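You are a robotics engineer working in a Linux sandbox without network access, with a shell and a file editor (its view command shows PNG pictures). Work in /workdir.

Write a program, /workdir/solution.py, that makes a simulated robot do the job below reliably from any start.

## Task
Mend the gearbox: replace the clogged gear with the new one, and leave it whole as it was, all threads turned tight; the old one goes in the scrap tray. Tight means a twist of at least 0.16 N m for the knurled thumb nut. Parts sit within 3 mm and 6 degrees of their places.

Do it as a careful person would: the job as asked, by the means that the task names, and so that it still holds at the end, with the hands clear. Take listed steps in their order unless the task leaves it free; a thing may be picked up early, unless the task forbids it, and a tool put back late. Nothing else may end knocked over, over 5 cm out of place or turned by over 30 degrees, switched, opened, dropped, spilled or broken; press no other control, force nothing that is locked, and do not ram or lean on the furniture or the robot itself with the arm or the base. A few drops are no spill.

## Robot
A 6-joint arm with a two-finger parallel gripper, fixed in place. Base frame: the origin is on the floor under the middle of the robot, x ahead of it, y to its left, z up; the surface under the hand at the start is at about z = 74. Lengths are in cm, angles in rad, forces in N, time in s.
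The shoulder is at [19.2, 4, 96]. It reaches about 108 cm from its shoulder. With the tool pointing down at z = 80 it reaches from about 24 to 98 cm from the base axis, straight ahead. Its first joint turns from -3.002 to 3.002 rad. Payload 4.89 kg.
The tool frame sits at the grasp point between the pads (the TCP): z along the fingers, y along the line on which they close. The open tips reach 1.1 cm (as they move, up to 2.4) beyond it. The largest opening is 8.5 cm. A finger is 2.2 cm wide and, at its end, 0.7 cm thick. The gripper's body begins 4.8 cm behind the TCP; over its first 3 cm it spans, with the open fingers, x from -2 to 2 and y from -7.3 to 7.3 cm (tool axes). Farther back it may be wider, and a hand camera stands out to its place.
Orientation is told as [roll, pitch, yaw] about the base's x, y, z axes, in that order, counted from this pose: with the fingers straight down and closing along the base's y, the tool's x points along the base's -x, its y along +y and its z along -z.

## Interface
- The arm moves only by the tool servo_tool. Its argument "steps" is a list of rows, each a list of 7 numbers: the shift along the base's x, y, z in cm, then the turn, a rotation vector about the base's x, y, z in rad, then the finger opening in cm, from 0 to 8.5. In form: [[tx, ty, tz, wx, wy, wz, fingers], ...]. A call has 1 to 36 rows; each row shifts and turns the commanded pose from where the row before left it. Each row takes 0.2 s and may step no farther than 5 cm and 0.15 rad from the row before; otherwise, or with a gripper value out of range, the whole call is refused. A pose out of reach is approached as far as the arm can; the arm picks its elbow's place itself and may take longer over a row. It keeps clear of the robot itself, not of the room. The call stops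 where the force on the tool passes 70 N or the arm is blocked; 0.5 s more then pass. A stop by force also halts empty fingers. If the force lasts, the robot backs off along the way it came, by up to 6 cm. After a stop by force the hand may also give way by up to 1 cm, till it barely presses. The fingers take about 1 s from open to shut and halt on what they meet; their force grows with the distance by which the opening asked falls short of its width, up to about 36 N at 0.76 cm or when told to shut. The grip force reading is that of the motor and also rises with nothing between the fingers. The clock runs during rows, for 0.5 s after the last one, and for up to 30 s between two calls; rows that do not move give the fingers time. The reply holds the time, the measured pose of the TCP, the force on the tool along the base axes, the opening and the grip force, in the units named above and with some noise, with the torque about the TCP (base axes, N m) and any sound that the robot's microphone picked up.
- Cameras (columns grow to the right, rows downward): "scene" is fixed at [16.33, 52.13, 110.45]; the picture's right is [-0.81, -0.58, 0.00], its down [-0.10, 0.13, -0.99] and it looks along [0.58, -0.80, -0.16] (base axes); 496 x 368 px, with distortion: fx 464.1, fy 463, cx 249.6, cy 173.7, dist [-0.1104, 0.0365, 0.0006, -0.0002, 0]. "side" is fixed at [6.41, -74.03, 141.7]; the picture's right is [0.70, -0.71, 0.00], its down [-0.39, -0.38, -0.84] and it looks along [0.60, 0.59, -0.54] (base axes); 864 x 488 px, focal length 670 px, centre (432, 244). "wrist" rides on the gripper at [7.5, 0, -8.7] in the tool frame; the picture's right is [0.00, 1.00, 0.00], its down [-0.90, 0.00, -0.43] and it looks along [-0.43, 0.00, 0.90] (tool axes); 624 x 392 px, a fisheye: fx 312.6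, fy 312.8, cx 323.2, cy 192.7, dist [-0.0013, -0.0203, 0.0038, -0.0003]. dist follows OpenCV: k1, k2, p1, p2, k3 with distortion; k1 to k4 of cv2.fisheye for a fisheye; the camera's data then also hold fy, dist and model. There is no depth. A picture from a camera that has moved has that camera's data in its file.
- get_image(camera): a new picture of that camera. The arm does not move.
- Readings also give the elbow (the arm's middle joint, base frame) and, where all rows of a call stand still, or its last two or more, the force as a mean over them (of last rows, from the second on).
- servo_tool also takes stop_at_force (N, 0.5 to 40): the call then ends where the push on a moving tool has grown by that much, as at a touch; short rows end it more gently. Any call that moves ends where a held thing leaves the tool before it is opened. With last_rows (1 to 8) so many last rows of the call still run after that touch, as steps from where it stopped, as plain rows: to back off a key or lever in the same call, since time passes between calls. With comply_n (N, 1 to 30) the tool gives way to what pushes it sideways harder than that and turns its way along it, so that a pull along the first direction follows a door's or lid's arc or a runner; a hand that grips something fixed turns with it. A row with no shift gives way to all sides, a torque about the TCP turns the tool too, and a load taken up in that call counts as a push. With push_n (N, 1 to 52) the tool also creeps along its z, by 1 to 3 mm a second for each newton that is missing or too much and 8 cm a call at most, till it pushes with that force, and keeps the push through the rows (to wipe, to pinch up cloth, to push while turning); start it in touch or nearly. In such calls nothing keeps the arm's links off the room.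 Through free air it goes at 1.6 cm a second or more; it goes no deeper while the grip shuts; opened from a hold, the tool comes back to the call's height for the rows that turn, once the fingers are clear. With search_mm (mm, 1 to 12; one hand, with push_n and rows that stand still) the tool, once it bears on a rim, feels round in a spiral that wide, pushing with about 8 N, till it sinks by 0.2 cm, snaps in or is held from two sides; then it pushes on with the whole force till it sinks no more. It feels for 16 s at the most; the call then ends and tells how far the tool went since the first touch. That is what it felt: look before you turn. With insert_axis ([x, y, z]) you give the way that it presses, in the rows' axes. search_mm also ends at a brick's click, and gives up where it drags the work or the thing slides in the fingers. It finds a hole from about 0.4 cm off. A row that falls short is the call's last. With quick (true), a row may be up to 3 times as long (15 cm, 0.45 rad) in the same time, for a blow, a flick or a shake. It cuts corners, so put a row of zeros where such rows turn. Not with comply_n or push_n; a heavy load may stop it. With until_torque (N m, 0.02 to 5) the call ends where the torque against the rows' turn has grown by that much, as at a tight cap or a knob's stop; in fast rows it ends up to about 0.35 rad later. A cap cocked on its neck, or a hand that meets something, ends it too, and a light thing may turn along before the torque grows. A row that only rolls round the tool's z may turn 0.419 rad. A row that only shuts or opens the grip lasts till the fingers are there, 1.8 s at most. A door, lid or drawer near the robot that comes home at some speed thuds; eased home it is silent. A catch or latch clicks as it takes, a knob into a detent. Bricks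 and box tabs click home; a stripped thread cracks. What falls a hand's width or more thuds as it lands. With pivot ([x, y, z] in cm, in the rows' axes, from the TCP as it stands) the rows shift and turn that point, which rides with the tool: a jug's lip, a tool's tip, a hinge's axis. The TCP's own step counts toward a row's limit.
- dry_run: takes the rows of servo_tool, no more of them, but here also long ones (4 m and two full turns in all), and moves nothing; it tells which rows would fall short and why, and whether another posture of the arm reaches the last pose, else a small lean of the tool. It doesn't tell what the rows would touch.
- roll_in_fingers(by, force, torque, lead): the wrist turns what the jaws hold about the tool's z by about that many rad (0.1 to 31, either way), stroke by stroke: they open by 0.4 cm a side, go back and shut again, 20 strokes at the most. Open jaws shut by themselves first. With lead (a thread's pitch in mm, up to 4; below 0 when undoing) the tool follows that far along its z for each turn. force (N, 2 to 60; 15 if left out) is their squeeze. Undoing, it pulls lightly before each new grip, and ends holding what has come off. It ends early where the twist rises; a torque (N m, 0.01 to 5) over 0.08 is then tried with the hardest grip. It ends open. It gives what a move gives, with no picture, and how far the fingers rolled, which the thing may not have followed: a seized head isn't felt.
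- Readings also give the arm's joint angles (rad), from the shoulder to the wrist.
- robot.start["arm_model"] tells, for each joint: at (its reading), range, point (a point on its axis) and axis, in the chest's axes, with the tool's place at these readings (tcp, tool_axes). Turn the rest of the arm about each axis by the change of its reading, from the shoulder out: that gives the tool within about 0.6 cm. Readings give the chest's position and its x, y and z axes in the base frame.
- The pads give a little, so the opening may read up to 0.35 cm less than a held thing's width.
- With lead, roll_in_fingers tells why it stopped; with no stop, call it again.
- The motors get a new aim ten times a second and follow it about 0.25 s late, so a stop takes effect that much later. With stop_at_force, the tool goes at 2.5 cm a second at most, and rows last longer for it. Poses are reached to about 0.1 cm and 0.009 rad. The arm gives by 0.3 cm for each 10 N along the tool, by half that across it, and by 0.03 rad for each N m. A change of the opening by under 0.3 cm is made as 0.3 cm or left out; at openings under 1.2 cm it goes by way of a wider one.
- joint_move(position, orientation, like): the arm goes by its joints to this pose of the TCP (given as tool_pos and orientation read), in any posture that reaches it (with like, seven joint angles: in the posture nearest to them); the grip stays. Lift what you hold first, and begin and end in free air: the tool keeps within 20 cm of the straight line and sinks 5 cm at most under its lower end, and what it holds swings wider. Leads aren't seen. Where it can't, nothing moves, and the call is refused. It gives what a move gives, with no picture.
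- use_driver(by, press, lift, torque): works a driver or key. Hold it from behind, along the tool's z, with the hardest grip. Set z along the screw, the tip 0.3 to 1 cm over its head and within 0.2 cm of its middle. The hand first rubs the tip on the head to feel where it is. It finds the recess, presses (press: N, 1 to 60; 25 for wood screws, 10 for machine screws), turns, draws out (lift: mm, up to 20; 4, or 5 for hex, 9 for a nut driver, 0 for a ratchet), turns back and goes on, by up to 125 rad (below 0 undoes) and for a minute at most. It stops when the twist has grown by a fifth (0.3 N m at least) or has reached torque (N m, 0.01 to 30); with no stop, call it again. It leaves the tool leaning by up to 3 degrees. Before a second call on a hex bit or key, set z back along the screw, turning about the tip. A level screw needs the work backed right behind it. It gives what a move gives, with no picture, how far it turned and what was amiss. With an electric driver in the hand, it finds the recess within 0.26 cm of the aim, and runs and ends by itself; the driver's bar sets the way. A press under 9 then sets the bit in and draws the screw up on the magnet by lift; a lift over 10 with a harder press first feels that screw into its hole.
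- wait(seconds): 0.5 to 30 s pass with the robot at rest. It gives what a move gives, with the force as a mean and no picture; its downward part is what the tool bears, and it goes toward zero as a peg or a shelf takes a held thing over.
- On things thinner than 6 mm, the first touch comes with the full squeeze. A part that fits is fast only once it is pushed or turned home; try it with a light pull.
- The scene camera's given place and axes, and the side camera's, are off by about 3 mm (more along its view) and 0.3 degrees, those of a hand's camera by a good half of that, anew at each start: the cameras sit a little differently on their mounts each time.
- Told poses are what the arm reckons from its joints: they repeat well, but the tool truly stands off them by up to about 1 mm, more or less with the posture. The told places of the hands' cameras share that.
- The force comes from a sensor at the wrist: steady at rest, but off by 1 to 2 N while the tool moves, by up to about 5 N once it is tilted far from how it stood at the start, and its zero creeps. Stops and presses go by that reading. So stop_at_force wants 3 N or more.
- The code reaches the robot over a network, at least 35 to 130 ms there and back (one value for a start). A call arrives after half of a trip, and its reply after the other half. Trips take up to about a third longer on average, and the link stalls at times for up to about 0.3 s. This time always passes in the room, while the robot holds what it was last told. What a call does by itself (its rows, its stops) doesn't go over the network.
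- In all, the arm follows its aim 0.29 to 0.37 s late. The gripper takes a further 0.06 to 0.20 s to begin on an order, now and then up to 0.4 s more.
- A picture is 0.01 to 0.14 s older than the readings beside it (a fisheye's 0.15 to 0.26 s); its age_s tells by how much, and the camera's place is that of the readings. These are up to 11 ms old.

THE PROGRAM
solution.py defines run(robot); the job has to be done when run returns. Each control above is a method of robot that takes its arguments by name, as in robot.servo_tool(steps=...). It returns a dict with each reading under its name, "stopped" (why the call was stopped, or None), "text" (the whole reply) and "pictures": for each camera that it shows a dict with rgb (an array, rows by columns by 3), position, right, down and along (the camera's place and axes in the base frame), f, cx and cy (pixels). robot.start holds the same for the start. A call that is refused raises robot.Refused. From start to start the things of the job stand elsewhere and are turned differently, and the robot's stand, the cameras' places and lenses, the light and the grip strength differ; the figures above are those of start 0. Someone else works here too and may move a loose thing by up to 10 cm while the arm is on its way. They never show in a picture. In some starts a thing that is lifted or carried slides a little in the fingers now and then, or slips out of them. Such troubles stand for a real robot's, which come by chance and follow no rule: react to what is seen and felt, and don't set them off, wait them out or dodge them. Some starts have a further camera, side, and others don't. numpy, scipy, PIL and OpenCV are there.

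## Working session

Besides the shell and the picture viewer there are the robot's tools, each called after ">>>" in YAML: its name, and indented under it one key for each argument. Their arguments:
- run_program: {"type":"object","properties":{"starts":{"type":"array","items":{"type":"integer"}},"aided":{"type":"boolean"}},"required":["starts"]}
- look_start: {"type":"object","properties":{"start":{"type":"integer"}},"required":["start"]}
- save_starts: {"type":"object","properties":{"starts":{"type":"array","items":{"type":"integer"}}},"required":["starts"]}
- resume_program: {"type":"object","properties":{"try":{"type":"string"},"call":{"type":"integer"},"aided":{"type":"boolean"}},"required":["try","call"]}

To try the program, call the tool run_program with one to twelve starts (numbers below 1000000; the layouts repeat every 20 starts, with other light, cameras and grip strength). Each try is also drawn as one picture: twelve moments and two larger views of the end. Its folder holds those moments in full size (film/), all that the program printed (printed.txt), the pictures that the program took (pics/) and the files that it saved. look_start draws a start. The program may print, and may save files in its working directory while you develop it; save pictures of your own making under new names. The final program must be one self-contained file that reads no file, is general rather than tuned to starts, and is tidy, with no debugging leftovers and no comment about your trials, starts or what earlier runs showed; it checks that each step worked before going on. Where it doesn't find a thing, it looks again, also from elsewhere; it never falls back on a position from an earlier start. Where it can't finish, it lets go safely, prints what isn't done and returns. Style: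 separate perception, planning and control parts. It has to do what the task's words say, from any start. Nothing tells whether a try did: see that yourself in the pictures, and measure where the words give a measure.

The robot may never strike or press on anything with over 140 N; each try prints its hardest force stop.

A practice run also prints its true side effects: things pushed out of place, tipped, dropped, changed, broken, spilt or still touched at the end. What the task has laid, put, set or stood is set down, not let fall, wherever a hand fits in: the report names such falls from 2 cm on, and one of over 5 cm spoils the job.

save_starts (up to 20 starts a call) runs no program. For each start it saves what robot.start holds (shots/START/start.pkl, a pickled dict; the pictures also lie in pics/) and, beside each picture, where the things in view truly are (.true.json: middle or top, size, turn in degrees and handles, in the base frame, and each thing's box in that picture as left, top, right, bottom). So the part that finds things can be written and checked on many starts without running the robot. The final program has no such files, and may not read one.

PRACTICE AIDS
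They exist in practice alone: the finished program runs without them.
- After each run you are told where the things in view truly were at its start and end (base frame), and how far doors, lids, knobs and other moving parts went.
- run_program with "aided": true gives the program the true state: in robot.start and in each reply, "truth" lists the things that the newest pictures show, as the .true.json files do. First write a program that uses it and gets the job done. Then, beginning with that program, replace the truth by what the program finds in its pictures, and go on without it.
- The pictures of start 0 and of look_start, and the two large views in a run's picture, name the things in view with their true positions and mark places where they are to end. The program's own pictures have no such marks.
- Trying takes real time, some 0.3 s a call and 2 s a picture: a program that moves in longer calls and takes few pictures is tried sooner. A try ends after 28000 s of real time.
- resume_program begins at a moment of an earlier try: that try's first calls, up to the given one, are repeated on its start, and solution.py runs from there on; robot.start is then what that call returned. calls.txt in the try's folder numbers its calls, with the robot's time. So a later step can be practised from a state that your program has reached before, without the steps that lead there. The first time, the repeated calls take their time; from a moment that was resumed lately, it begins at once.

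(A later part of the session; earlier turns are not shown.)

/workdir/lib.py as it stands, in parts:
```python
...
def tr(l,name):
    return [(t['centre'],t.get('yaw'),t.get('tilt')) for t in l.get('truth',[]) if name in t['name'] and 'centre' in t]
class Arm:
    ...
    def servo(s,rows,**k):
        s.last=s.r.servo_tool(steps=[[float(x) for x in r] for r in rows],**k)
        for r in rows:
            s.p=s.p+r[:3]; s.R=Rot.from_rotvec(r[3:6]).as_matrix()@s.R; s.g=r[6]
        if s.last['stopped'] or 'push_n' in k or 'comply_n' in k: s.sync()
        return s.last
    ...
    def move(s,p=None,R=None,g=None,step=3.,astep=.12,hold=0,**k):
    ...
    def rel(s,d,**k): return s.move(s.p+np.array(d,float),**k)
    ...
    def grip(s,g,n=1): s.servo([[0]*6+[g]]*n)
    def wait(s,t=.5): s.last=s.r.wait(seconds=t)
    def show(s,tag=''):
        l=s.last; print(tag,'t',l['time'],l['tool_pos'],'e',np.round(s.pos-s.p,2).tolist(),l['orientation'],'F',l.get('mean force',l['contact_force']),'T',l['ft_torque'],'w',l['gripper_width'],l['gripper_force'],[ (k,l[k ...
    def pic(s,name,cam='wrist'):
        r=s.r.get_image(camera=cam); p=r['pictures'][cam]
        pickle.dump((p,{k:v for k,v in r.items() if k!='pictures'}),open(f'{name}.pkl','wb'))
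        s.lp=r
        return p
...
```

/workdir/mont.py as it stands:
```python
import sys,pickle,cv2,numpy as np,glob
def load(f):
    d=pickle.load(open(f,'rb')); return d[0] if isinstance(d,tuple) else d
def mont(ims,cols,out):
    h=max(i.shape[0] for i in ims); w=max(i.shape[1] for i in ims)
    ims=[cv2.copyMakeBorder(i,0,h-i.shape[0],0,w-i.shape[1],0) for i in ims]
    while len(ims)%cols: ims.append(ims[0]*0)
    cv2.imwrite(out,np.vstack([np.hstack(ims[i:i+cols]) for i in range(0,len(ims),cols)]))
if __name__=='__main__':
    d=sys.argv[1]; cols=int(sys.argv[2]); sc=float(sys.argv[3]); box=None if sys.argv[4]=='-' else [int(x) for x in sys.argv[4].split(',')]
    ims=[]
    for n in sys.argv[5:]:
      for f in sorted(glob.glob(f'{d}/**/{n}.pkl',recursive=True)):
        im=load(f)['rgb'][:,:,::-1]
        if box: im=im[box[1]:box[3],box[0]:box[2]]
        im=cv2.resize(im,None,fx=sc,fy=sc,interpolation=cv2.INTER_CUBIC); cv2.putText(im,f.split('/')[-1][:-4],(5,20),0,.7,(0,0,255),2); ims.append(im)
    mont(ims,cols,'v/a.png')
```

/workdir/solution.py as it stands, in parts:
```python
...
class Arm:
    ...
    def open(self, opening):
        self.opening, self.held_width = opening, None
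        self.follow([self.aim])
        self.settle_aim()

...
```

View /workdir/v/a.png

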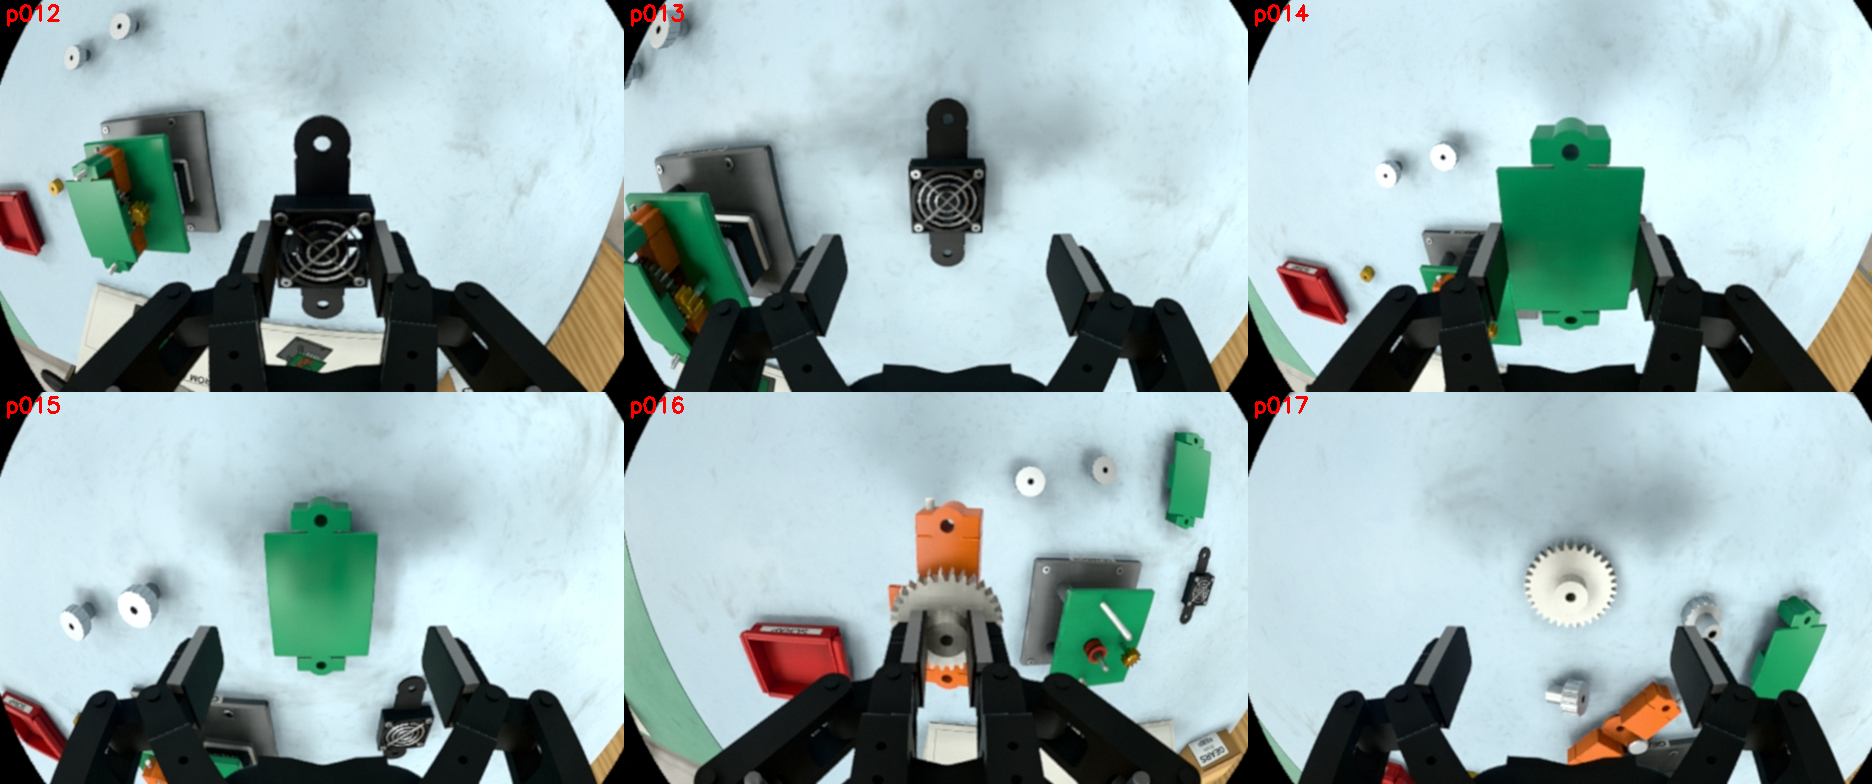

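```bash
cd /workdir && python3 - <<'E'
import pickle
for n in (14,15,16,17):
    p,st=pickle.load(open(f'runs/015_start0/p{n:03d}.pkl','rb')); print(n,st['tool'][:3,3],st['width'])
    for t in st['truth']: print('   ',t['name'],t.get('centre'),t.get('yaw'),t.get('tilt'),t.get('foot_top_z'))
E
sed -n '/^def run/,$p' runs/008_start0/solution.py; head -12 runs/008_start0/printed.txt | cut -c1-200; sed -n 165,172p runs/015_start0/calls.txt; python3 mont.py runs/015_start0 1 4 220,80,430,330 p016; ls runs/015_start0/film
```

```text
14 [47.54 -4.03 91.41] 5.41
    new gear [63.8, -30.4, 74.7] 106.0 0 [74.0, 75.4]
    filament guide [63.0, -15.7, 80.7] -90.0 0 [79.8, 81.5]
    large reduction gear [63.0, -15.0, 82.4] -90.0 0 [81.5, 83.3]
    gear cover [47.5, -4.0, 89.2] -90.0 0 [88.1, 90.3]
    bracket fan [60.0, 2.5, 74.7] -90.0 0 [74.0, 75.4]
    knurled thumb nut [48.0, -14.9, 75.2] -98.0 0 [74.0, 76.5]
    knurled thumb nut [49.6, -21.5, 75.2] -103.0 0 [74.0, 76.5]
    clogged gear [63.0, -15.0, 80.5] -90.0 0 [79.8, 81.2]
    scrap tray None -90.0 None None
15 [47.46 -3.97 81.01] 8.51
    new gear [63.8, -30.4, 74.7] 106.0 0 [74.0, 75.4]
    filament guide [63.0, -15.7, 80.7] -90.0 0 [79.8, 81.5]
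    large reduction gear [63.0, -15.0, 82.4] -90.0 0 [81.5, 83.3]
    gear cover [47.5, -4.1, 75.1] -90.0 0 [74.0, 76.1]
    bracket fan [60.0, 2.5, 74.7] -90.0 0 [74.0, 75.4]
    knurled thumb nut [48.0, -14.9, 75.2] -98.0 0 [74.0, 76.5]
    knurled thumb nut [49.6, -21.5, 75.2] -103.0 0 [74.0, 76.5]
    clogged gear [63.0, -15.0, 80.5] -90.0 0 [79.8, 81.2]
    scrap tray None -90.0 None None
    leaflet [91.9, -10.9, 87.3] -99.0 0 [74.0, 100.5]
16 [ 54.51 -28.02  91.57] 1.79
    new gear [63.8, -30.4, 74.7] 106.0 0 [74.0, 75.4]
    filament guide [54.4, -22.2, 78.5] 31.0 91 [76.1, 80.8]
    large reduction gear [54.5, -28.0, 89.2] -90.0 0 [88.3, 90.1]
    gear cover [47.5, -4.1, 75.1] -90.0 0 [74.0, 76.1]
    bracket fan [60.0, 2.5, 74.7] -90.0 0 [74.0, 75.4]
    knurled thumb nut [48.0, -14.9, 75.2] -98.0 0 [74.0, 76.5]
    knurled thumb nut [49.5, -21.1, 75.2] -103.0 1 [74.0, 76.5]
    clogged gear [63.0, -15.0, 80.5] -90.0 0 [79.8, 81.2]
    scrap tray None -90.0 None None
    scrap tray [69.0, -45.0, 75.5] -90.0 0 [74.0, 77.0]
    leaflet [91.9, -10.9, 87.3] -99.0 0 [74.0, 100.5]
17 [ 41.55 -20.01  81.03] 8.51
    new gear [63.8, -30.4, 74.7] 106.0 0 [74.0, 75.4]
    filament guide [54.0, -15.6, 75.5] 49.0 173 [74.0, 77.0]
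    large reduction gear [41.5, -20.0, 74.9] -90.0 0 [74.0, 75.8]
    gear cover [47.5, -4.1, 75.1] -90.0 0 [74.0, 76.1]
    bracket fan [60.0, 2.5, 74.7] -90.0 0 [74.0, 75.4]
    knurled thumb nut [43.6, -11.9, 75.2] 140.0 180 [74.0, 76.5]
    knurled thumb nut [49.6, -20.3, 75.1] -89.0 69 [73.4, 76.7]
    clogged gear [63.0, -15.0, 80.5] -90.0 0 [79.8, 81.2]
    scrap tray None -90.0 None None
    scrap tray [69.0, -45.0, 75.5] -90.0 0 [74.0, 77.0]
def run(robot):
    a=Arm(robot)
    G=np.array([63.,-15,0])
    take(a,'big',G+[0,0,84.75],3,[48,8],'reduction')
    a.to_yaw(0); a.move([53,8,79],hold=2); a.pic('bigT_top'); a.move([48,8,92])
    survey(a,G[:2],85,'guide')
at big t 376.6 [62.98, -15.03, 84.76] e [-0.02, -0.03, 0.01] [0.002, 0.007, 0.004] F [-0.11, -0.44, 0.44] T [0.05, -0.03, 0.0] w 2.96 0.1 
grip t 378.1 [62.98, -15.0, 84.76] e [-0.02, 0.0, 0.01] [0.002, 0.007, 0.004] F [-0.2, 0.26, 0.42] T [0.08, -0.05, 0.02] w 1.79 36.0 
up1 t 380.2 [63.04, -14.98, 85.7] e [0.04, 0.02, -0.05] [0.002, 0.007, 0.004] F [0.2, -0.1, -0.9] T [0.07, 0.03, 0.0] w 1.79 35.4 
up t 383.1 [63.02, -15.02, 91.03] e [0.02, -0.02, 0.03] [0.002, 0.007, 0.004] F [-0.2, 0.0, -0.9] T [-0.01, -0.04, -0.03] w 1.79 35.8 
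[([63.0, -15.0, 88.7], -90.0, 0)]
STOP stopped in row 18: the force on the tool changed by as much as was ask
down t 391.7 [48.05, 7.99, 77.25] e [0.0, 0.0, 0.0] [0.002, 0.009, 0.004] F [0.2, -0.6, -0.5] T [0.09, 0.0, 0.0] w 1.79 35.9 
[([48.1, 8.0, 74.9], -90.0, 0)]
165 346.8 s servo_tool
166 350.0 s servo_tool
167 351.0 s servo_tool
168 352.4 s servo_tool
169 352.5 s get_image
170 354.6 s servo_tool
171 357.5 s servo_tool
172 358.8 s servo_tool
00_0s.png
01_45s.png
02_62s.png
03_87s.png
04_108s.png
05_135s.png
06_160s.png
07_200s.png
08_244s.png
09_304s.png
10_357s.png
11_443s.png
```

View /workdir/runs/015_start0/film.png

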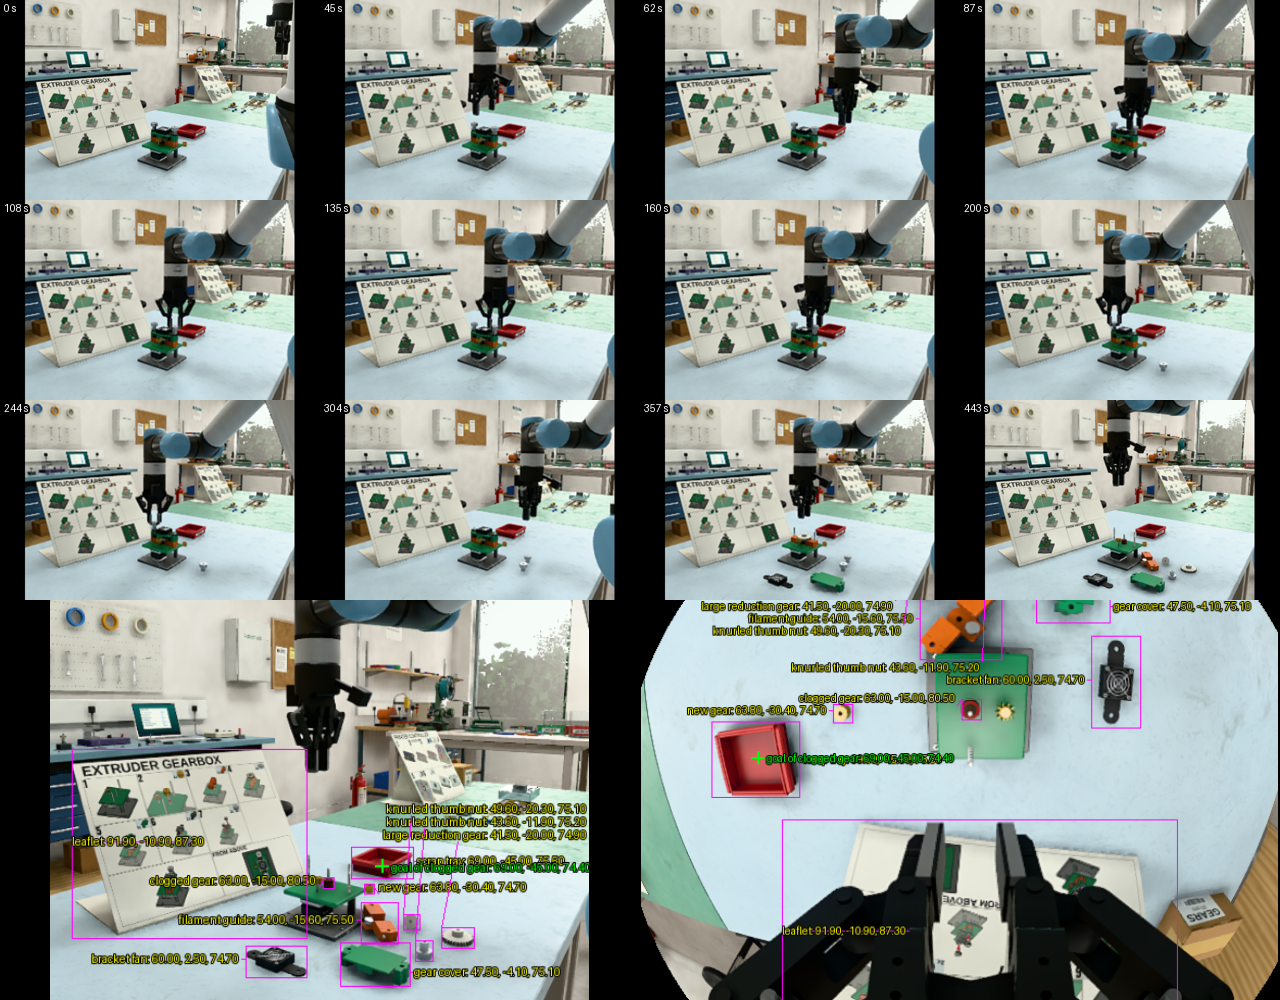

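```bash
cd /workdir && cp solution.py v/sol_015.py && cat > body.py <<'E'
def run(robot):
    a=Arm(robot,0); a.show('start')
    def rep(tag):
        a.pic(tag); print(tag,a.pos,a.last['contact_force'],tr(a.lp,'reduction'),tr(a.lp,'guide'))
    rep('a'); a.pic('sa','scene')
    for i in range(5):
        a.servo([[0,0,.4,0,0,0,0]]*2,stop_at_force=15); rep(f'b{i}')
    a.pic('sb','scene')
    a.wait(3); rep('c')
E
cat lib.py body.py > solution.py
```

```text
(no output)
```

>>> resume_program:
  try: "runs/015_start0"
  call: 174
  aided: true

```text
start 0: the program ran to its end; ended at 373 s after 15 calls; force stops 0; side effects: ex gear is still touched; picture: runs/016_start0/film.png
truly, at the start (base frame, cm): new gear middle [63.8, -30.4, 74.7], turned 106.0 degrees; filament guide middle [63.0, -15.7, 80.7], turned -90.0 degrees; large reduction gear middle [63.0, -15.0, 82.4], turned -90.0 degrees; gear cover middle [63.0, -15.0, 82.6], turned -90.0 degrees; bracket fan middle [63.0, -15.0, 84.4], turned -90.0 degrees; knurled thumb nut middle [58.8, -15.0, 85.2], turned -90.0 degrees; knurled thumb nut middle [67.2, -15.0, 85.2], turned -90.0 degrees; clogged gear middle [63.0, -15.0, 80.5], turned -90.0 degrees; scrap tray top [69.0, -45.0, 74.4], turned -90.0 degrees
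truly, at the end (base frame, cm): new gear middle [63.8, -30.4, 74.7], turned 106.0 degrees; filament guide middle [63.0, -15.6, 80.7], turned -90.0 degrees; large reduction gear middle [63.0, -14.9, 86.4], turned -90.0 degrees; gear cover middle [47.5, -4.1, 75.1], turned -90.0 degrees; bracket fan middle [60.0, 2.5, 74.7], turned -90.0 degrees; knurled thumb nut middle [48.0, -14.9, 75.2], turned -98.0 degrees; knurled thumb nut middle [49.6, -21.5, 75.2], turned -103.0 degrees; clogged gear middle [63.0, -15.0, 80.5], turned -90.0 degrees; scrap tray top [69.0, -45.0, 74.4], turned -90.0 degrees; leaflet middle [91.9, -10.9, 87.3], turned -99.0 degrees; scrap tray middle [69.0, -45.0, 75.5], turned -90.0 degrees
start t 363.7 [63.01, -14.93, 84.79] e [0.0, 0.0, 0.0] [0.0, -0.002, 0.0] F [-0.42, -0.68, 0.22] T [0.12, -0.07, 0.01] w 1.79 36.1 
a [ 63.01 -14.93  84.79] [-0.3, -0.8, 0.3] [([63.0, -15.0, 82.4], -90.0, 0)] [([63.0, -15.7, 80.7], -90.0, 0)]
b0 [ 62.97 -14.91  85.61] [-0.1, -0.2, -1.1] [([63.0, -14.9, 83.3], -90.0, 0)] [([63.0, -15.7, 81.5], -90.0, 0)]
b1 [ 63.   -14.94  86.4 ] [-0.3, -0.8, -1.1] [([63.0, -14.9, 84.0], -90.0, 0)] [([63.0, -15.7, 82.3], -90.0, 0)]
b2 [ 63.01 -14.93  87.22] [-0.1, -0.4, -1.4] [([63.0, -14.9, 84.9], -90.0, 0)] [([63.0, -15.7, 83.1], -90.0, 0)]
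b3 [ 63.   -14.93  88.  ] [-0.3, -0.2, -1.0] [([63.0, -15.0, 85.6], -90.0, 0)] [([63.0, -15.7, 83.9], -90.0, 0)]
b4 [ 62.99 -14.94  88.8 ] [0.1, -0.7, -0.9] [([63.0, -14.9, 86.4], -90.0, 0)] [([63.0, -15.7, 84.7], -90.0, 0)]
c [ 62.99 -14.94  88.8 ] [-0.1, -0.9, -0.6] [([63.0, -14.9, 86.4], -90.0, 0)] [([63.0, -15.6, 80.7], -90.0, 0)]
```

```bash
cd /workdir && cat > body.py <<'E'
def run(robot):
    a=Arm(robot,0); a.show('start')
    def rep(tag):
        a.pic(tag); print(tag,a.last['time'],a.pos,a.last['contact_force'],tr(a.lp,'reduction'),tr(a.lp,'guide'))
    a.rel([0,0,1],step=.15); rep('slow')
    for i in range(6):
        a.wait(1); rep(f'w{i}')
    a.pic('s1','scene')
    for k in range(4):
        a.move([63,-14.93,84.79],step=.15,stop_at_force=4); a.grip(2.9); a.wait(1); a.grip(0); rep('regrip')
        a.servo([[0,0,.4,0,0,0,0]]*3,stop_at_force=15); rep(f'lift{k}')
E
cat lib.py body.py > solution.py
```

```text
(no output)
```

>>> resume_program:
  try: "runs/015_start0"
  call: 174
  aided: true

```text
start 0: the program ran to its end; ended at 406 s after 43 calls; force stops 0; side effects: ex gear is still touched; picture: runs/017_start0/film.png
truly, at the start (base frame, cm): new gear middle [63.8, -30.4, 74.7], turned 106.0 degrees; filament guide middle [63.0, -15.7, 80.7], turned -90.0 degrees; large reduction gear middle [63.0, -15.0, 82.4], turned -90.0 degrees; gear cover middle [63.0, -15.0, 82.6], turned -90.0 degrees; bracket fan middle [63.0, -15.0, 84.4], turned -90.0 degrees; knurled thumb nut middle [58.8, -15.0, 85.2], turned -90.0 degrees; knurled thumb nut middle [67.2, -15.0, 85.2], turned -90.0 degrees; clogged gear middle [63.0, -15.0, 80.5], turned -90.0 degrees; scrap tray top [69.0, -45.0, 74.4], turned -90.0 degrees
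truly, at the end (base frame, cm): new gear middle [63.8, -30.4, 74.7], turned 106.0 degrees; filament guide middle [63.0, -15.7, 80.7], turned -90.0 degrees; large reduction gear middle [63.0, -15.0, 83.7], turned -90.0 degrees; gear cover middle [47.5, -4.1, 75.1], turned -90.0 degrees; bracket fan middle [60.0, 2.5, 74.7], turned -90.0 degrees; knurled thumb nut middle [48.0, -14.9, 75.2], turned -98.0 degrees; knurled thumb nut middle [49.6, -21.5, 75.2], turned -103.0 degrees; clogged gear middle [63.0, -15.0, 80.5], turned -90.0 degrees; scrap tray top [69.0, -45.0, 74.4], turned -90.0 degrees; leaflet middle [91.9, -10.9, 87.3], turned -99.0 degrees; scrap tray middle [69.0, -45.0, 75.5], turned -90.0 degrees
start t 363.7 [63.01, -14.93, 84.79] e [0.0, 0.0, 0.0] [0.0, -0.002, 0.0] F [-0.42, -0.68, 0.22] T [0.12, -0.07, 0.01] w 1.79 36.1 
slow 365.7 [ 62.99 -14.94  85.77] [-0.2, -0.5, -1.0] [([63.0, -14.9, 83.4], -90.0, 0)] [([63.0, -15.7, 81.6], -90.0, 0)]
w0 367.3 [ 63.   -14.94  85.77] [-0.4, -0.3, -1.3] [([63.0, -14.9, 83.4], -90.0, 0)] [([63.0, -15.7, 81.6], -90.0, 0)]
w1 368.9 [ 63.   -14.94  85.77] [-0.1, -0.4, -1.0] [([63.0, -14.9, 83.4], -90.0, 0)] [([63.0, -15.7, 81.6], -90.0, 0)]
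w2 370.6 [ 63.   -14.94  85.78] [0.0, -0.4, -0.8] [([63.0, -14.9, 83.4], -90.0, 0)] [([63.0, -15.7, 80.7], -90.0, 0)]
w3 372.3 [ 62.99 -14.94  85.78] [-0.2, -0.6, -0.8] [([63.0, -14.9, 83.4], -90.0, 0)] [([63.0, -15.7, 80.7], -90.0, 0)]
w4 373.9 [ 63.   -14.94  85.78] [-0.1, -0.2, -0.6] [([63.0, -14.9, 83.4], -90.0, 0)] [([63.0, -15.7, 80.7], -90.0, 0)]
w5 375.5 [ 62.99 -14.94  85.78] [-0.1, -0.5, -0.9] [([63.0, -14.9, 83.4], -90.0, 0)] [([63.0, -15.7, 80.7], -90.0, 0)]
regrip 381.5 [ 63.04 -14.95  84.83] [-0.1, -0.2, -0.1] [([63.0, -15.0, 82.4], -90.0, 0)] [([63.0, -15.7, 80.7], -90.0, 0)]
lift0 382.8 [ 63.   -14.94  85.98] [0.0, -0.5, -0.7] [([63.0, -15.0, 83.6], -90.0, 0)] [([63.0, -15.7, 80.7], -90.0, 0)]
regrip 389.3 [ 63.04 -14.98  84.79] [0.1, -0.1, -0.3] [([63.0, -15.0, 82.4], -90.0, 0)] [([63.0, -15.7, 80.7], -90.0, 0)]
lift1 390.6 [ 63.03 -14.95  86.03] [-0.5, -0.7, -0.3] [([63.0, -15.0, 83.7], -90.0, 0)] [([63.0, -15.7, 80.7], -90.0, 0)]
regrip 396.9 [ 63.06 -14.97  84.84] [-0.2, -0.6, 0.2] [([63.0, -15.0, 82.4], -90.0, 0)] [([63.0, -15.7, 80.7], -90.0, 0)]
lift2 398.2 [ 63.04 -14.96  86.05] [0.1, -0.5, -0.5] [([63.0, -15.0, 83.7], -90.0, 0)] [([63.0, -15.7, 80.7], -90.0, 0)]
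regrip 404.7 [ 63.07 -14.96  84.85] [0.1, -0.1, 0.3] [([63.0, -15.0, 82.4], -90.0, 0)] [([63.0, -15.7, 80.7], -90.0, 0)]
lift3 406.0 [ 63.03 -14.97  86.05] [-0.2, -0.5, -0.4] [([63.0, -15.0, 83.7], -90.0, 0)] [([63.0, -15.7, 80.7], -90.0, 0)]
```

```bash
cd /workdir && ls && cat build.sh && wc -l src/* && cat src/a_models.py
```

```text
P.pkl
body.py
build.sh
cam.py
crop1.py
dev.py
fitmodel.py
lib.py
mont.py
o1.py
o2.py
o3.py
o4.py
o5.py
o6.py
o7.py
pics
runs
shim.py
shots
solution.py
src
start0
t1.py
tab.py
v
#!/bin/sh
cd /workdir; cat src/*.py > solution.py
[ "$1" = final ] || cat shim.py >> solution.py
[ -n "$2" ] && cat $2 >> solution.py
python3 -m pyflakes solution.py 2>/dev/null; python3 -c "import solution" && wc -l solution.py
  347 src/a_models.py
  306 src/b_view.py
  184 src/c_plan.py
  141 src/d_arm.py
  425 src/e_job.py
 1403 total
"""Mends the extruder gearbox: strips it, swaps the clogged gear and builds it up again.

Lengths are in cm, angles in rad, forces in N. A pose is a 4 x 4 matrix in the base frame.
"""
from collections import namedtuple
from functools import cached_property, lru_cache

import cv2
import numpy as np
from scipy import ndimage
from scipy.spatial.transform import Rotation


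# ======================================================================================
# Geometry and the shapes of the things
# ======================================================================================

def pose_of(position=(0, 0, 0), turn=(0, 0, 0)):
    """The pose with this position and this rotation vector."""
    pose = np.eye(4)
    pose[:3, :3] = Rotation.from_rotvec(np.array(turn, float)).as_matrix()
    pose[:3, 3] = position
    return pose


def level_pose(x, y, z, yaw=0.0):
    return pose_of((x, y, z), (0, 0, yaw))


def shifted(pose, shift):
    return pose_of(shift) @ pose


def raised(pose, height):
    return shifted(pose, (0, 0, height))


def turned(pose, turn, pivot=None):
    """The pose turned by a rotation vector about a pivot, or else about its own origin."""
    pivot = pose[:3, 3] if pivot is None else pivot
    return pose_of(pivot, turn) @ shifted(pose, -pivot)


def inverse(pose):
    return np.linalg.inv(pose)


def transform(pose, points):
    return np.asarray(points, float) @ pose[:3, :3].T + pose[:3, 3]


def turn_between(start, end):
    return Rotation.from_matrix(end[:3, :3] @ start[:3, :3].T).as_rotvec()


def yaw_of(pose):
    return np.arctan2(pose[1, 0], pose[0, 0])


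def tilt_of(pose):
    return np.arccos(np.clip(pose[2, 2], -1, 1))


def wrap(angle, period=2 * np.pi):
    return (angle + period / 2) % period - period / 2


def length(vector):
    return float(np.linalg.norm(vector))


UP = np.array([0.0, 0.0, 1.0])
FINGERS_DOWN = pose_of(turn=(0, np.pi, 0))
NOMINAL_TABLE, OPEN = 74.0, 8.5
FIRST_AXIS_X, ARM_OFFSET = 6.0, 13.4  # the arm turns about this axis and works in a plane beside it
TRAVEL_HEIGHT = 17.5  # of the TCP over the table: whatever the hand carries clears the gearbox

TABLE, HAND, BORE, GREEN, ORANGE, BLACK, BRASS, RED, CLOGGED, WHITE, SILVER, STEEL = range(12)
END_FACE = 100  # added to the paint where the flat end of a cylinder is lit unlike its side

Solid = namedtuple("Solid", "round x y half_x half_y bottom top paint sharp")


def box(x, y, half_x, half_y, bottom, top, paint, sharp=True):
    return Solid(False, x, y, half_x, half_y, bottom, top, paint, sharp)


def cylinder(x, y, radius, bottom, top, paint, sharp=True):
    return Solid(True, x, y, radius, radius, bottom, top, paint, sharp)


def circle_points(x, y, z, radius, spacing):
    angle = np.linspace(0, 2 * np.pi, max(20, int(2 * np.pi * radius / spacing)), endpoint=False)
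    cos, sin, zero = np.cos(angle), np.sin(angle), np.zeros_like(angle)
    return np.c_[x + radius * cos, y + radius * sin, z + zero, -sin, cos, zero]


def line_points(start, end, spacing):
    start, span = np.array(start, float), np.subtract(end, start)
    count = max(1, int(length(span) / spacing))
    share = (np.arange(count)[:, None] + 1) / (count + 1)
    return np.c_[start + share * span, np.tile(span / length(span), (count, 1))]


def circle_crossing(origin, rays, x, y, radius):
    """Where each ray enters and leaves each endless upright cylinder."""
    dx, dy = origin[0] - x, origin[1] - y
    square = rays[:, :1] ** 2 + rays[:, 1:2] ** 2
    middle = -(rays[:, :1] * dx + rays[:, 1:2] * dy) / square
    gap = middle ** 2 - (dx ** 2 + dy ** 2 - radius ** 2) / square
    half = np.where(gap > 0, np.sqrt(np.abs(gap)), -1e6)
    return middle - half, middle + half


class Shape:
    """A union of boxes and upright cylinders, with upright bores (x, y, radius) through it."""

    EDGE_SPACING = 0.16

    def __init__(self, solids, bores=()):
        self.solids, self.bores = solids, np.array(bores, float).reshape(-1, 3)
        self.low = np.array([(s.x - s.half_x, s.y - s.half_y, s.bottom) for s in solids])
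        self.high = np.array([(s.x + s.half_x, s.y + s.half_y, s.top) for s in solids])
        self.round = np.array([s.round for s in solids])
        self.paints = np.array([s.paint for s in solids])
        self.centre = (self.low.min(0) + self.high.max(0)) / 2
        self.size = self.high.max(0) - self.low.min(0)
        self.faceted = self.round & np.isin(self.paints, (BRASS, WHITE, SILVER))

    def distances(self, points):
        """The signed distance of each point from each solid."""
        offset = np.abs(points[:, None] - (self.low + self.high) / 2)
        half = (self.high - self.low) / 2
        beyond = offset - half
        radial = np.hypot(offset[..., 0], offset[..., 1]) - half[:, 0]
        beyond[:, self.round, :2] = np.stack([radial, np.full_like(radial, -1e3)], -1)[:, self.round]
        return np.linalg.norm(np.maximum(beyond, 0), axis=2) + np.minimum(beyond.max(2), 0)

    def edges_of(self, s):
        """Points and tangents along the edges of one solid."""
        step = self.EDGE_SPACING
        if s.round:
            return np.vstack([circle_points(s.x, s.y, z, s.half_x, step) for z in (s.bottom, s.top)])
        corners = [(s.x + i * s.half_x, s.y + j * s.half_y)
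                   for i, j in ((-1, -1), (1, -1), (1, 1), (-1, 1))]
        lines = []
        for first, second in zip(corners, corners[1:] + corners[:1]):
            lines += [line_points((*first, z), (*second, z), step) for z in (s.bottom, s.top)]
            lines.append(line_points((*first, s.bottom), (*first, s.top), step))
        return np.vstack(lines)

    def exposed(self, edges, index):
        """Those edge points of a solid that no other solid covers."""
        others = np.delete(self.distances(edges[:, :3]), index, axis=1)
        return edges[(others > -0.01).all(1)]

    @cached_property
    def skeleton(self):
        """Points along the edges of all solids."""
        return np.vstack([self.edges_of(s) for s in self.solids])[:, :3]

    @cached_property
    def edges(self):
        """Points and tangents along all sharp edges."""
        found = [self.exposed(self.edges_of(s), i) for i, s in enumerate(self.solids) if s.sharp]
        for x, y, radius in self.bores:
            pierced = [s for s in self.solids if abs(x - s.x) < s.half_x and abs(y - s.y) < s.half_y]
            for z in (min(s.bottom for s in pierced), max(s.top for s in pierced)):
                found.append(circle_points(x, y, z, radius, self.EDGE_SPACING / 3))
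        return np.vstack(found)

    def outlines(self, eye):
        """The sharp edges together with the flanks of the cylinders as seen from the eye."""
        found = [self.edges]
        for s in self.solids:
            distance = np.hypot(eye[0] - s.x, eye[1] - s.y)
            if s.round and s.sharp and distance > 1.2 * s.half_x:
                for side in (-1, 1):
                    angle = np.arctan2(eye[1] - s.y, eye[0] - s.x) + side * np.arccos(s.half_x / distance)
                    foot = (s.x + s.half_x * np.cos(angle), s.y + s.half_x * np.sin(angle))
                    found.append(line_points((*foot, s.bottom), (*foot, s.top), self.EDGE_SPACING))
        return np.vstack(found)

    def cast(self, origin, rays):
        """The depth and the paint that each ray meets first; the depth is infinite at a miss."""
        rays = np.where(np.abs(rays) < 1e-9, 1e-9, rays)
        first, second = (self.low - origin) / rays[:, None], (self.high - origin) / rays[:, None]
        near, far = np.minimum(first, second), np.maximum(first, second)
        if self.round.any():
            middle = (self.low + self.high)[self.round] / 2
            radius = (self.high - self.low)[self.round, 0] / 2
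            near[:, self.round, 0], far[:, self.round, 0] = circle_crossing(
                origin, rays, middle[:, 0], middle[:, 1], radius)
        paint = self.paints + END_FACE * (self.faceted & (near.argmax(2) == 2))
        near, far = near.max(2), far.min(2)
        for bore in self.bores:
            enter, leave = circle_crossing(origin, rays, *bore)
            inside = (near > enter) & (near < leave)
            near = np.where(inside, leave, near)
            paint = np.where(inside & (paint != BLACK), BORE, paint)
        depth = np.where((near < far) & (near > 0), near, np.inf)
        nearest = np.arange(len(rays)), depth.argmin(1)
        return depth[nearest], paint[nearest]


Body = namedtuple("Body", "shape pose")


def joined(bodies):
    """One shape from bodies that are only shifted against each other; bores are left out."""
    solids = []
    for shape, pose in bodies:
        x, y, z = pose[:3, 3]
        solids += [s._replace(x=s.x + x, y=s.y + y, bottom=s.bottom + z, top=s.top + z)
                   for s in shape.solids]
    return Shape(solids)


def middle_of(body):
    return transform(body.pose, body.shape.centre)


def bottom_of(body):
    return transform(body.pose, body.shape.skeleton)[:, 2].min()


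def resting(body, spot):
    """The body's pose, shifted so that its middle is over the spot and it rests on that level."""
    middle = middle_of(body)
    return shifted(body.pose, (spot[0] - middle[0], spot[1] - middle[1], spot[2] - bottom_of(body)))


# Heights on the gearbox count from the table; x runs through both studs, y towards the pinion.
STUDS = (-4.2, 4.2)
PLATE_TOP, PINION_TOP, SHAFT_TOP, STUD_TOP, GEARBOX_TOP = 5.8, 8.3, 9.2, 10.85, 12.5

FRAME = Shape(
    [box(0, 1.0, 6.12, 5.93, 0, 1.05, STEEL),
     box(0, 1.05, 4.2, 3.6, 1.05, 5.05, STEEL, sharp=False),
     box(0, 1.1, 5.32, 4.42, 5.05, PLATE_TOP, GREEN),
     cylinder(0, 3.15, 0.9, 7.2, PINION_TOP, BRASS, sharp=False),
     cylinder(0, 3.15, 0.25, PLATE_TOP, 7.2, STEEL, sharp=False),
     cylinder(0, 0, 0.25, PLATE_TOP, SHAFT_TOP, STEEL, sharp=False)]
    + [cylinder(x, 0, 0.245, PLATE_TOP, 10.65, STEEL) for x in STUDS])

NEW_GEAR = Shape([cylinder(0, 0, 0.885, 0, 1.4, BRASS)], [(0, 0, 0.27)])

OLD_GEAR = Shape([cylinder(0, 0, 0.885, 0, 1.4, CLOGGED)])

GUIDE = Shape(
    [box(x, 0, 1.745, 1.38, 0, 1.73, ORANGE) for x in (-2.915, 2.915)]
    + [cylinder(x, 0, 0.785, 0, 1.73, ORANGE) for x in STUDS]
    + [cylinder(0, 0, 1.39, 1.47, 1.73, ORANGE), box(0, -1.71, 1.14, 1.16, 1.47, 1.73, ORANGE)],
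    [(x, 0, 0.29) for x in STUDS] + [(0, 0, 0.33)])

WHEEL = Shape(
    [cylinder(0, 0, 2.5, 0, 0.6, WHITE, sharp=False), cylinder(0, 0, 0.9, 0.6, 1.75, WHITE)],
    [(0, 0, 0.275)])

COVER = Shape(
    [box(0, 0, 3.57, 2.67, 1.86, 2.12, GREEN), box(0, 0, 1.2, 2.7, 1.2, 2.1, GREEN, sharp=False)]
    + [box(x, 0, 0.46, 1.36, 0, 2.12, GREEN) for x in STUDS]
    + [cylinder(x, 0, 0.785, 0, 2.12, GREEN) for x in STUDS],
    [(x, 0, 0.29) for x in STUDS])

FAN = Shape(
    [box(0, 0, 1.99, 1.99, 0.25, 1.35, BLACK), box(0, 0, 3.7, 1.09, 0, 0.25, BLACK)]
    + [cylinder(x, 0, 1.09, 0, 0.25, BLACK) for x in STUDS],
    [(x, 0, 0.27) for x in STUDS])

NUT = Shape([cylinder(0, 0, 1.18, 1.38, 2.47, SILVER), cylinder(0, 0, 0.6, 0, 1.38, SILVER)],
            [(0, 0, 0.255)])

TRAY_FLOOR = 0.4
TRAY = Shape(
    [box(0, 0, 4.1, 5.1, 0, TRAY_FLOOR, RED)]
    + [box(x, 0, 0.2, 5.1, 0, 3, RED) for x in (-3.9, 3.9)]
    + [box(0, y, 4.1, 0.2, 0, 3, RED) for y in (-4.9, 4.9)]
    + [box(x, 0, 0.3, 5.5, 2.6, 3, RED) for x in (-4.2, 4.2)]
    + [box(0, y, 4.5, 0.3, 2.6, 3, RED) for y in (-5.2, 5.2)]
    + [box(0, y, 2.8, 0.5, 2.2, 2.6, RED, sharp=False) for y in (-5.9, 5.9)])


# How a part is held: the middle between the pads in the part's frame, the width there, and the
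# axis of the part along which the fingers close (None for any way across a round part).
Hold = namedtuple("Hold", "point width axis")

# holds: the first is the usual one, with the TCP `height` over the part's foot. symmetry: how
# often the part repeats in one turn. seat_yaw: the hand's yaw against the gearbox at the seat.
# entry: the top of what the part slides onto. leans: the turns about x in which it can rest.
Kind = namedtuple("Kind", "shape paint holds height symmetry seat_yaw entry leans")

QUARTER, HALF, ROUND = np.pi / 2, np.pi, 64
GEAR_HOLDS = [Hold((0, 0, 0.7), 1.78, None)]
NEW_GEAR_KIND = Kind(NEW_GEAR, BRASS, GEAR_HOLDS, 2.65, ROUND, 1.05, SHAFT_TOP, (0, QUARTER))
OLD_GEAR_KIND = NEW_GEAR_KIND._replace(shape=OLD_GEAR, paint=CLOGGED)
GUIDE_KIND = Kind(GUIDE, ORANGE, [Hold((2.4, 0, 0.9), 2.8, 1), Hold((2.4, 0, 0.87), 1.73, 2)],
                  3.0, 1, 0, STUD_TOP, (0, HALF, -QUARTER, QUARTER))
WHEEL_KIND = Kind(WHEEL, WHITE, [Hold((0, 0, 1.3), 1.8, None), Hold((0, 0, 0.3), 5.05, None)],
                  3.2, 32, 0, SHAFT_TOP, (0, HALF, 2.52))
COVER_KIND = Kind(COVER, GREEN, [Hold((0, 0, 1.65), 5.4, 1), Hold((4.2, 0, 1.06), 2.12, 2)],
                  3.4, 2, 0, STUD_TOP, (0, HALF, QUARTER))
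FAN_KIND = Kind(FAN, BLACK, [Hold((0, 0, 0.75), 4.0, 1), Hold((0, 0, 0.68), 1.35, 2)],
                2.5, 2, 0, STUD_TOP, (0, HALF, QUARTER))
NUT_KIND = Kind(NUT, SILVER, [Hold((0, 0, 1.92), 2.35, None), Hold((0, 0, 0.4), 1.2, None)],
                3.75, ROUND, 0, STUD_TOP, (0, HALF, QUARTER))
TRAY_KIND = Kind(TRAY, RED, [], None, 2, None, None, (0,))

# From the bottom up: each part's name, kind and seat on the gearbox.
STACK = [("clogged gear", OLD_GEAR_KIND, (0, 0, PLATE_TOP)),
         ("filament guide", GUIDE_KIND, (0, 0, PLATE_TOP)),
         ("large gear", WHEEL_KIND, (0, 0, 7.55)),
         ("gear cover", COVER_KIND, (0, 0, 7.55)),
         ("fan bracket", FAN_KIND, (0, 0, 9.7)),
         ("first thumb nut", NUT_KIND, (STUDS[1], 0, 10.0)),
         ("second thumb nut", NUT_KIND, (STUDS[0], 0, 10.0))]


def attitudes(leans, symmetry):
    """Rotations, some 15 degrees apart, that cover the ways in which a thing can rest."""
    found = []
    for lean in leans:
        span = 2 * np.pi / (symmetry if np.isclose(lean % HALF, 0) else 1)
        found += [level_pose(0, 0, 0, yaw) @ pose_of(turn=(lean, 0, 0)) for yaw in np.arange(0, span, 0.262)]
    return found


def tip_reach(opening):
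    """How far the fingertips reach beyond the TCP at this opening."""
    return float(np.interp(opening, [0, 2.4, 4, 5.5, 7, 8.5], [2.41, 2.39, 2.24, 1.99, 1.6, 1.07]))


@lru_cache(maxsize=None)
def hand_shape(opening):
    """The fingers, their links and the gripper's body in the tool frame."""
    tip, half = tip_reach(opening), opening / 2
    solids = [box(0, 0, 2.2, 7.3, -7.8, -4.6, HAND)]
    for side in (-1, 1):
        inner = min(half, 0.6 * half + 0.8) - 0.1
        solids += [box(0, side * (half + 0.36), 1.16, 0.42, tip - 3.9, tip + 0.05, HAND),
                   box(0, side * (half + 1.1), 1.1, 0.45, tip - 3.9, tip - 0.75, HAND),
                   box(0, side * (inner + 7.3) / 2, 2.0, (7.3 - inner) / 2, -5, tip - 3.5, HAND)]
    return Shape(solids)


WRIST = Shape([cylinder(0, 0, 4.6, -depth - 3, -depth, HAND) for depth in np.arange(7.8, 30, 3)]
              + [box(7.5, 0, 2.0, 2.4, -12.5, -7.6, HAND)])
```

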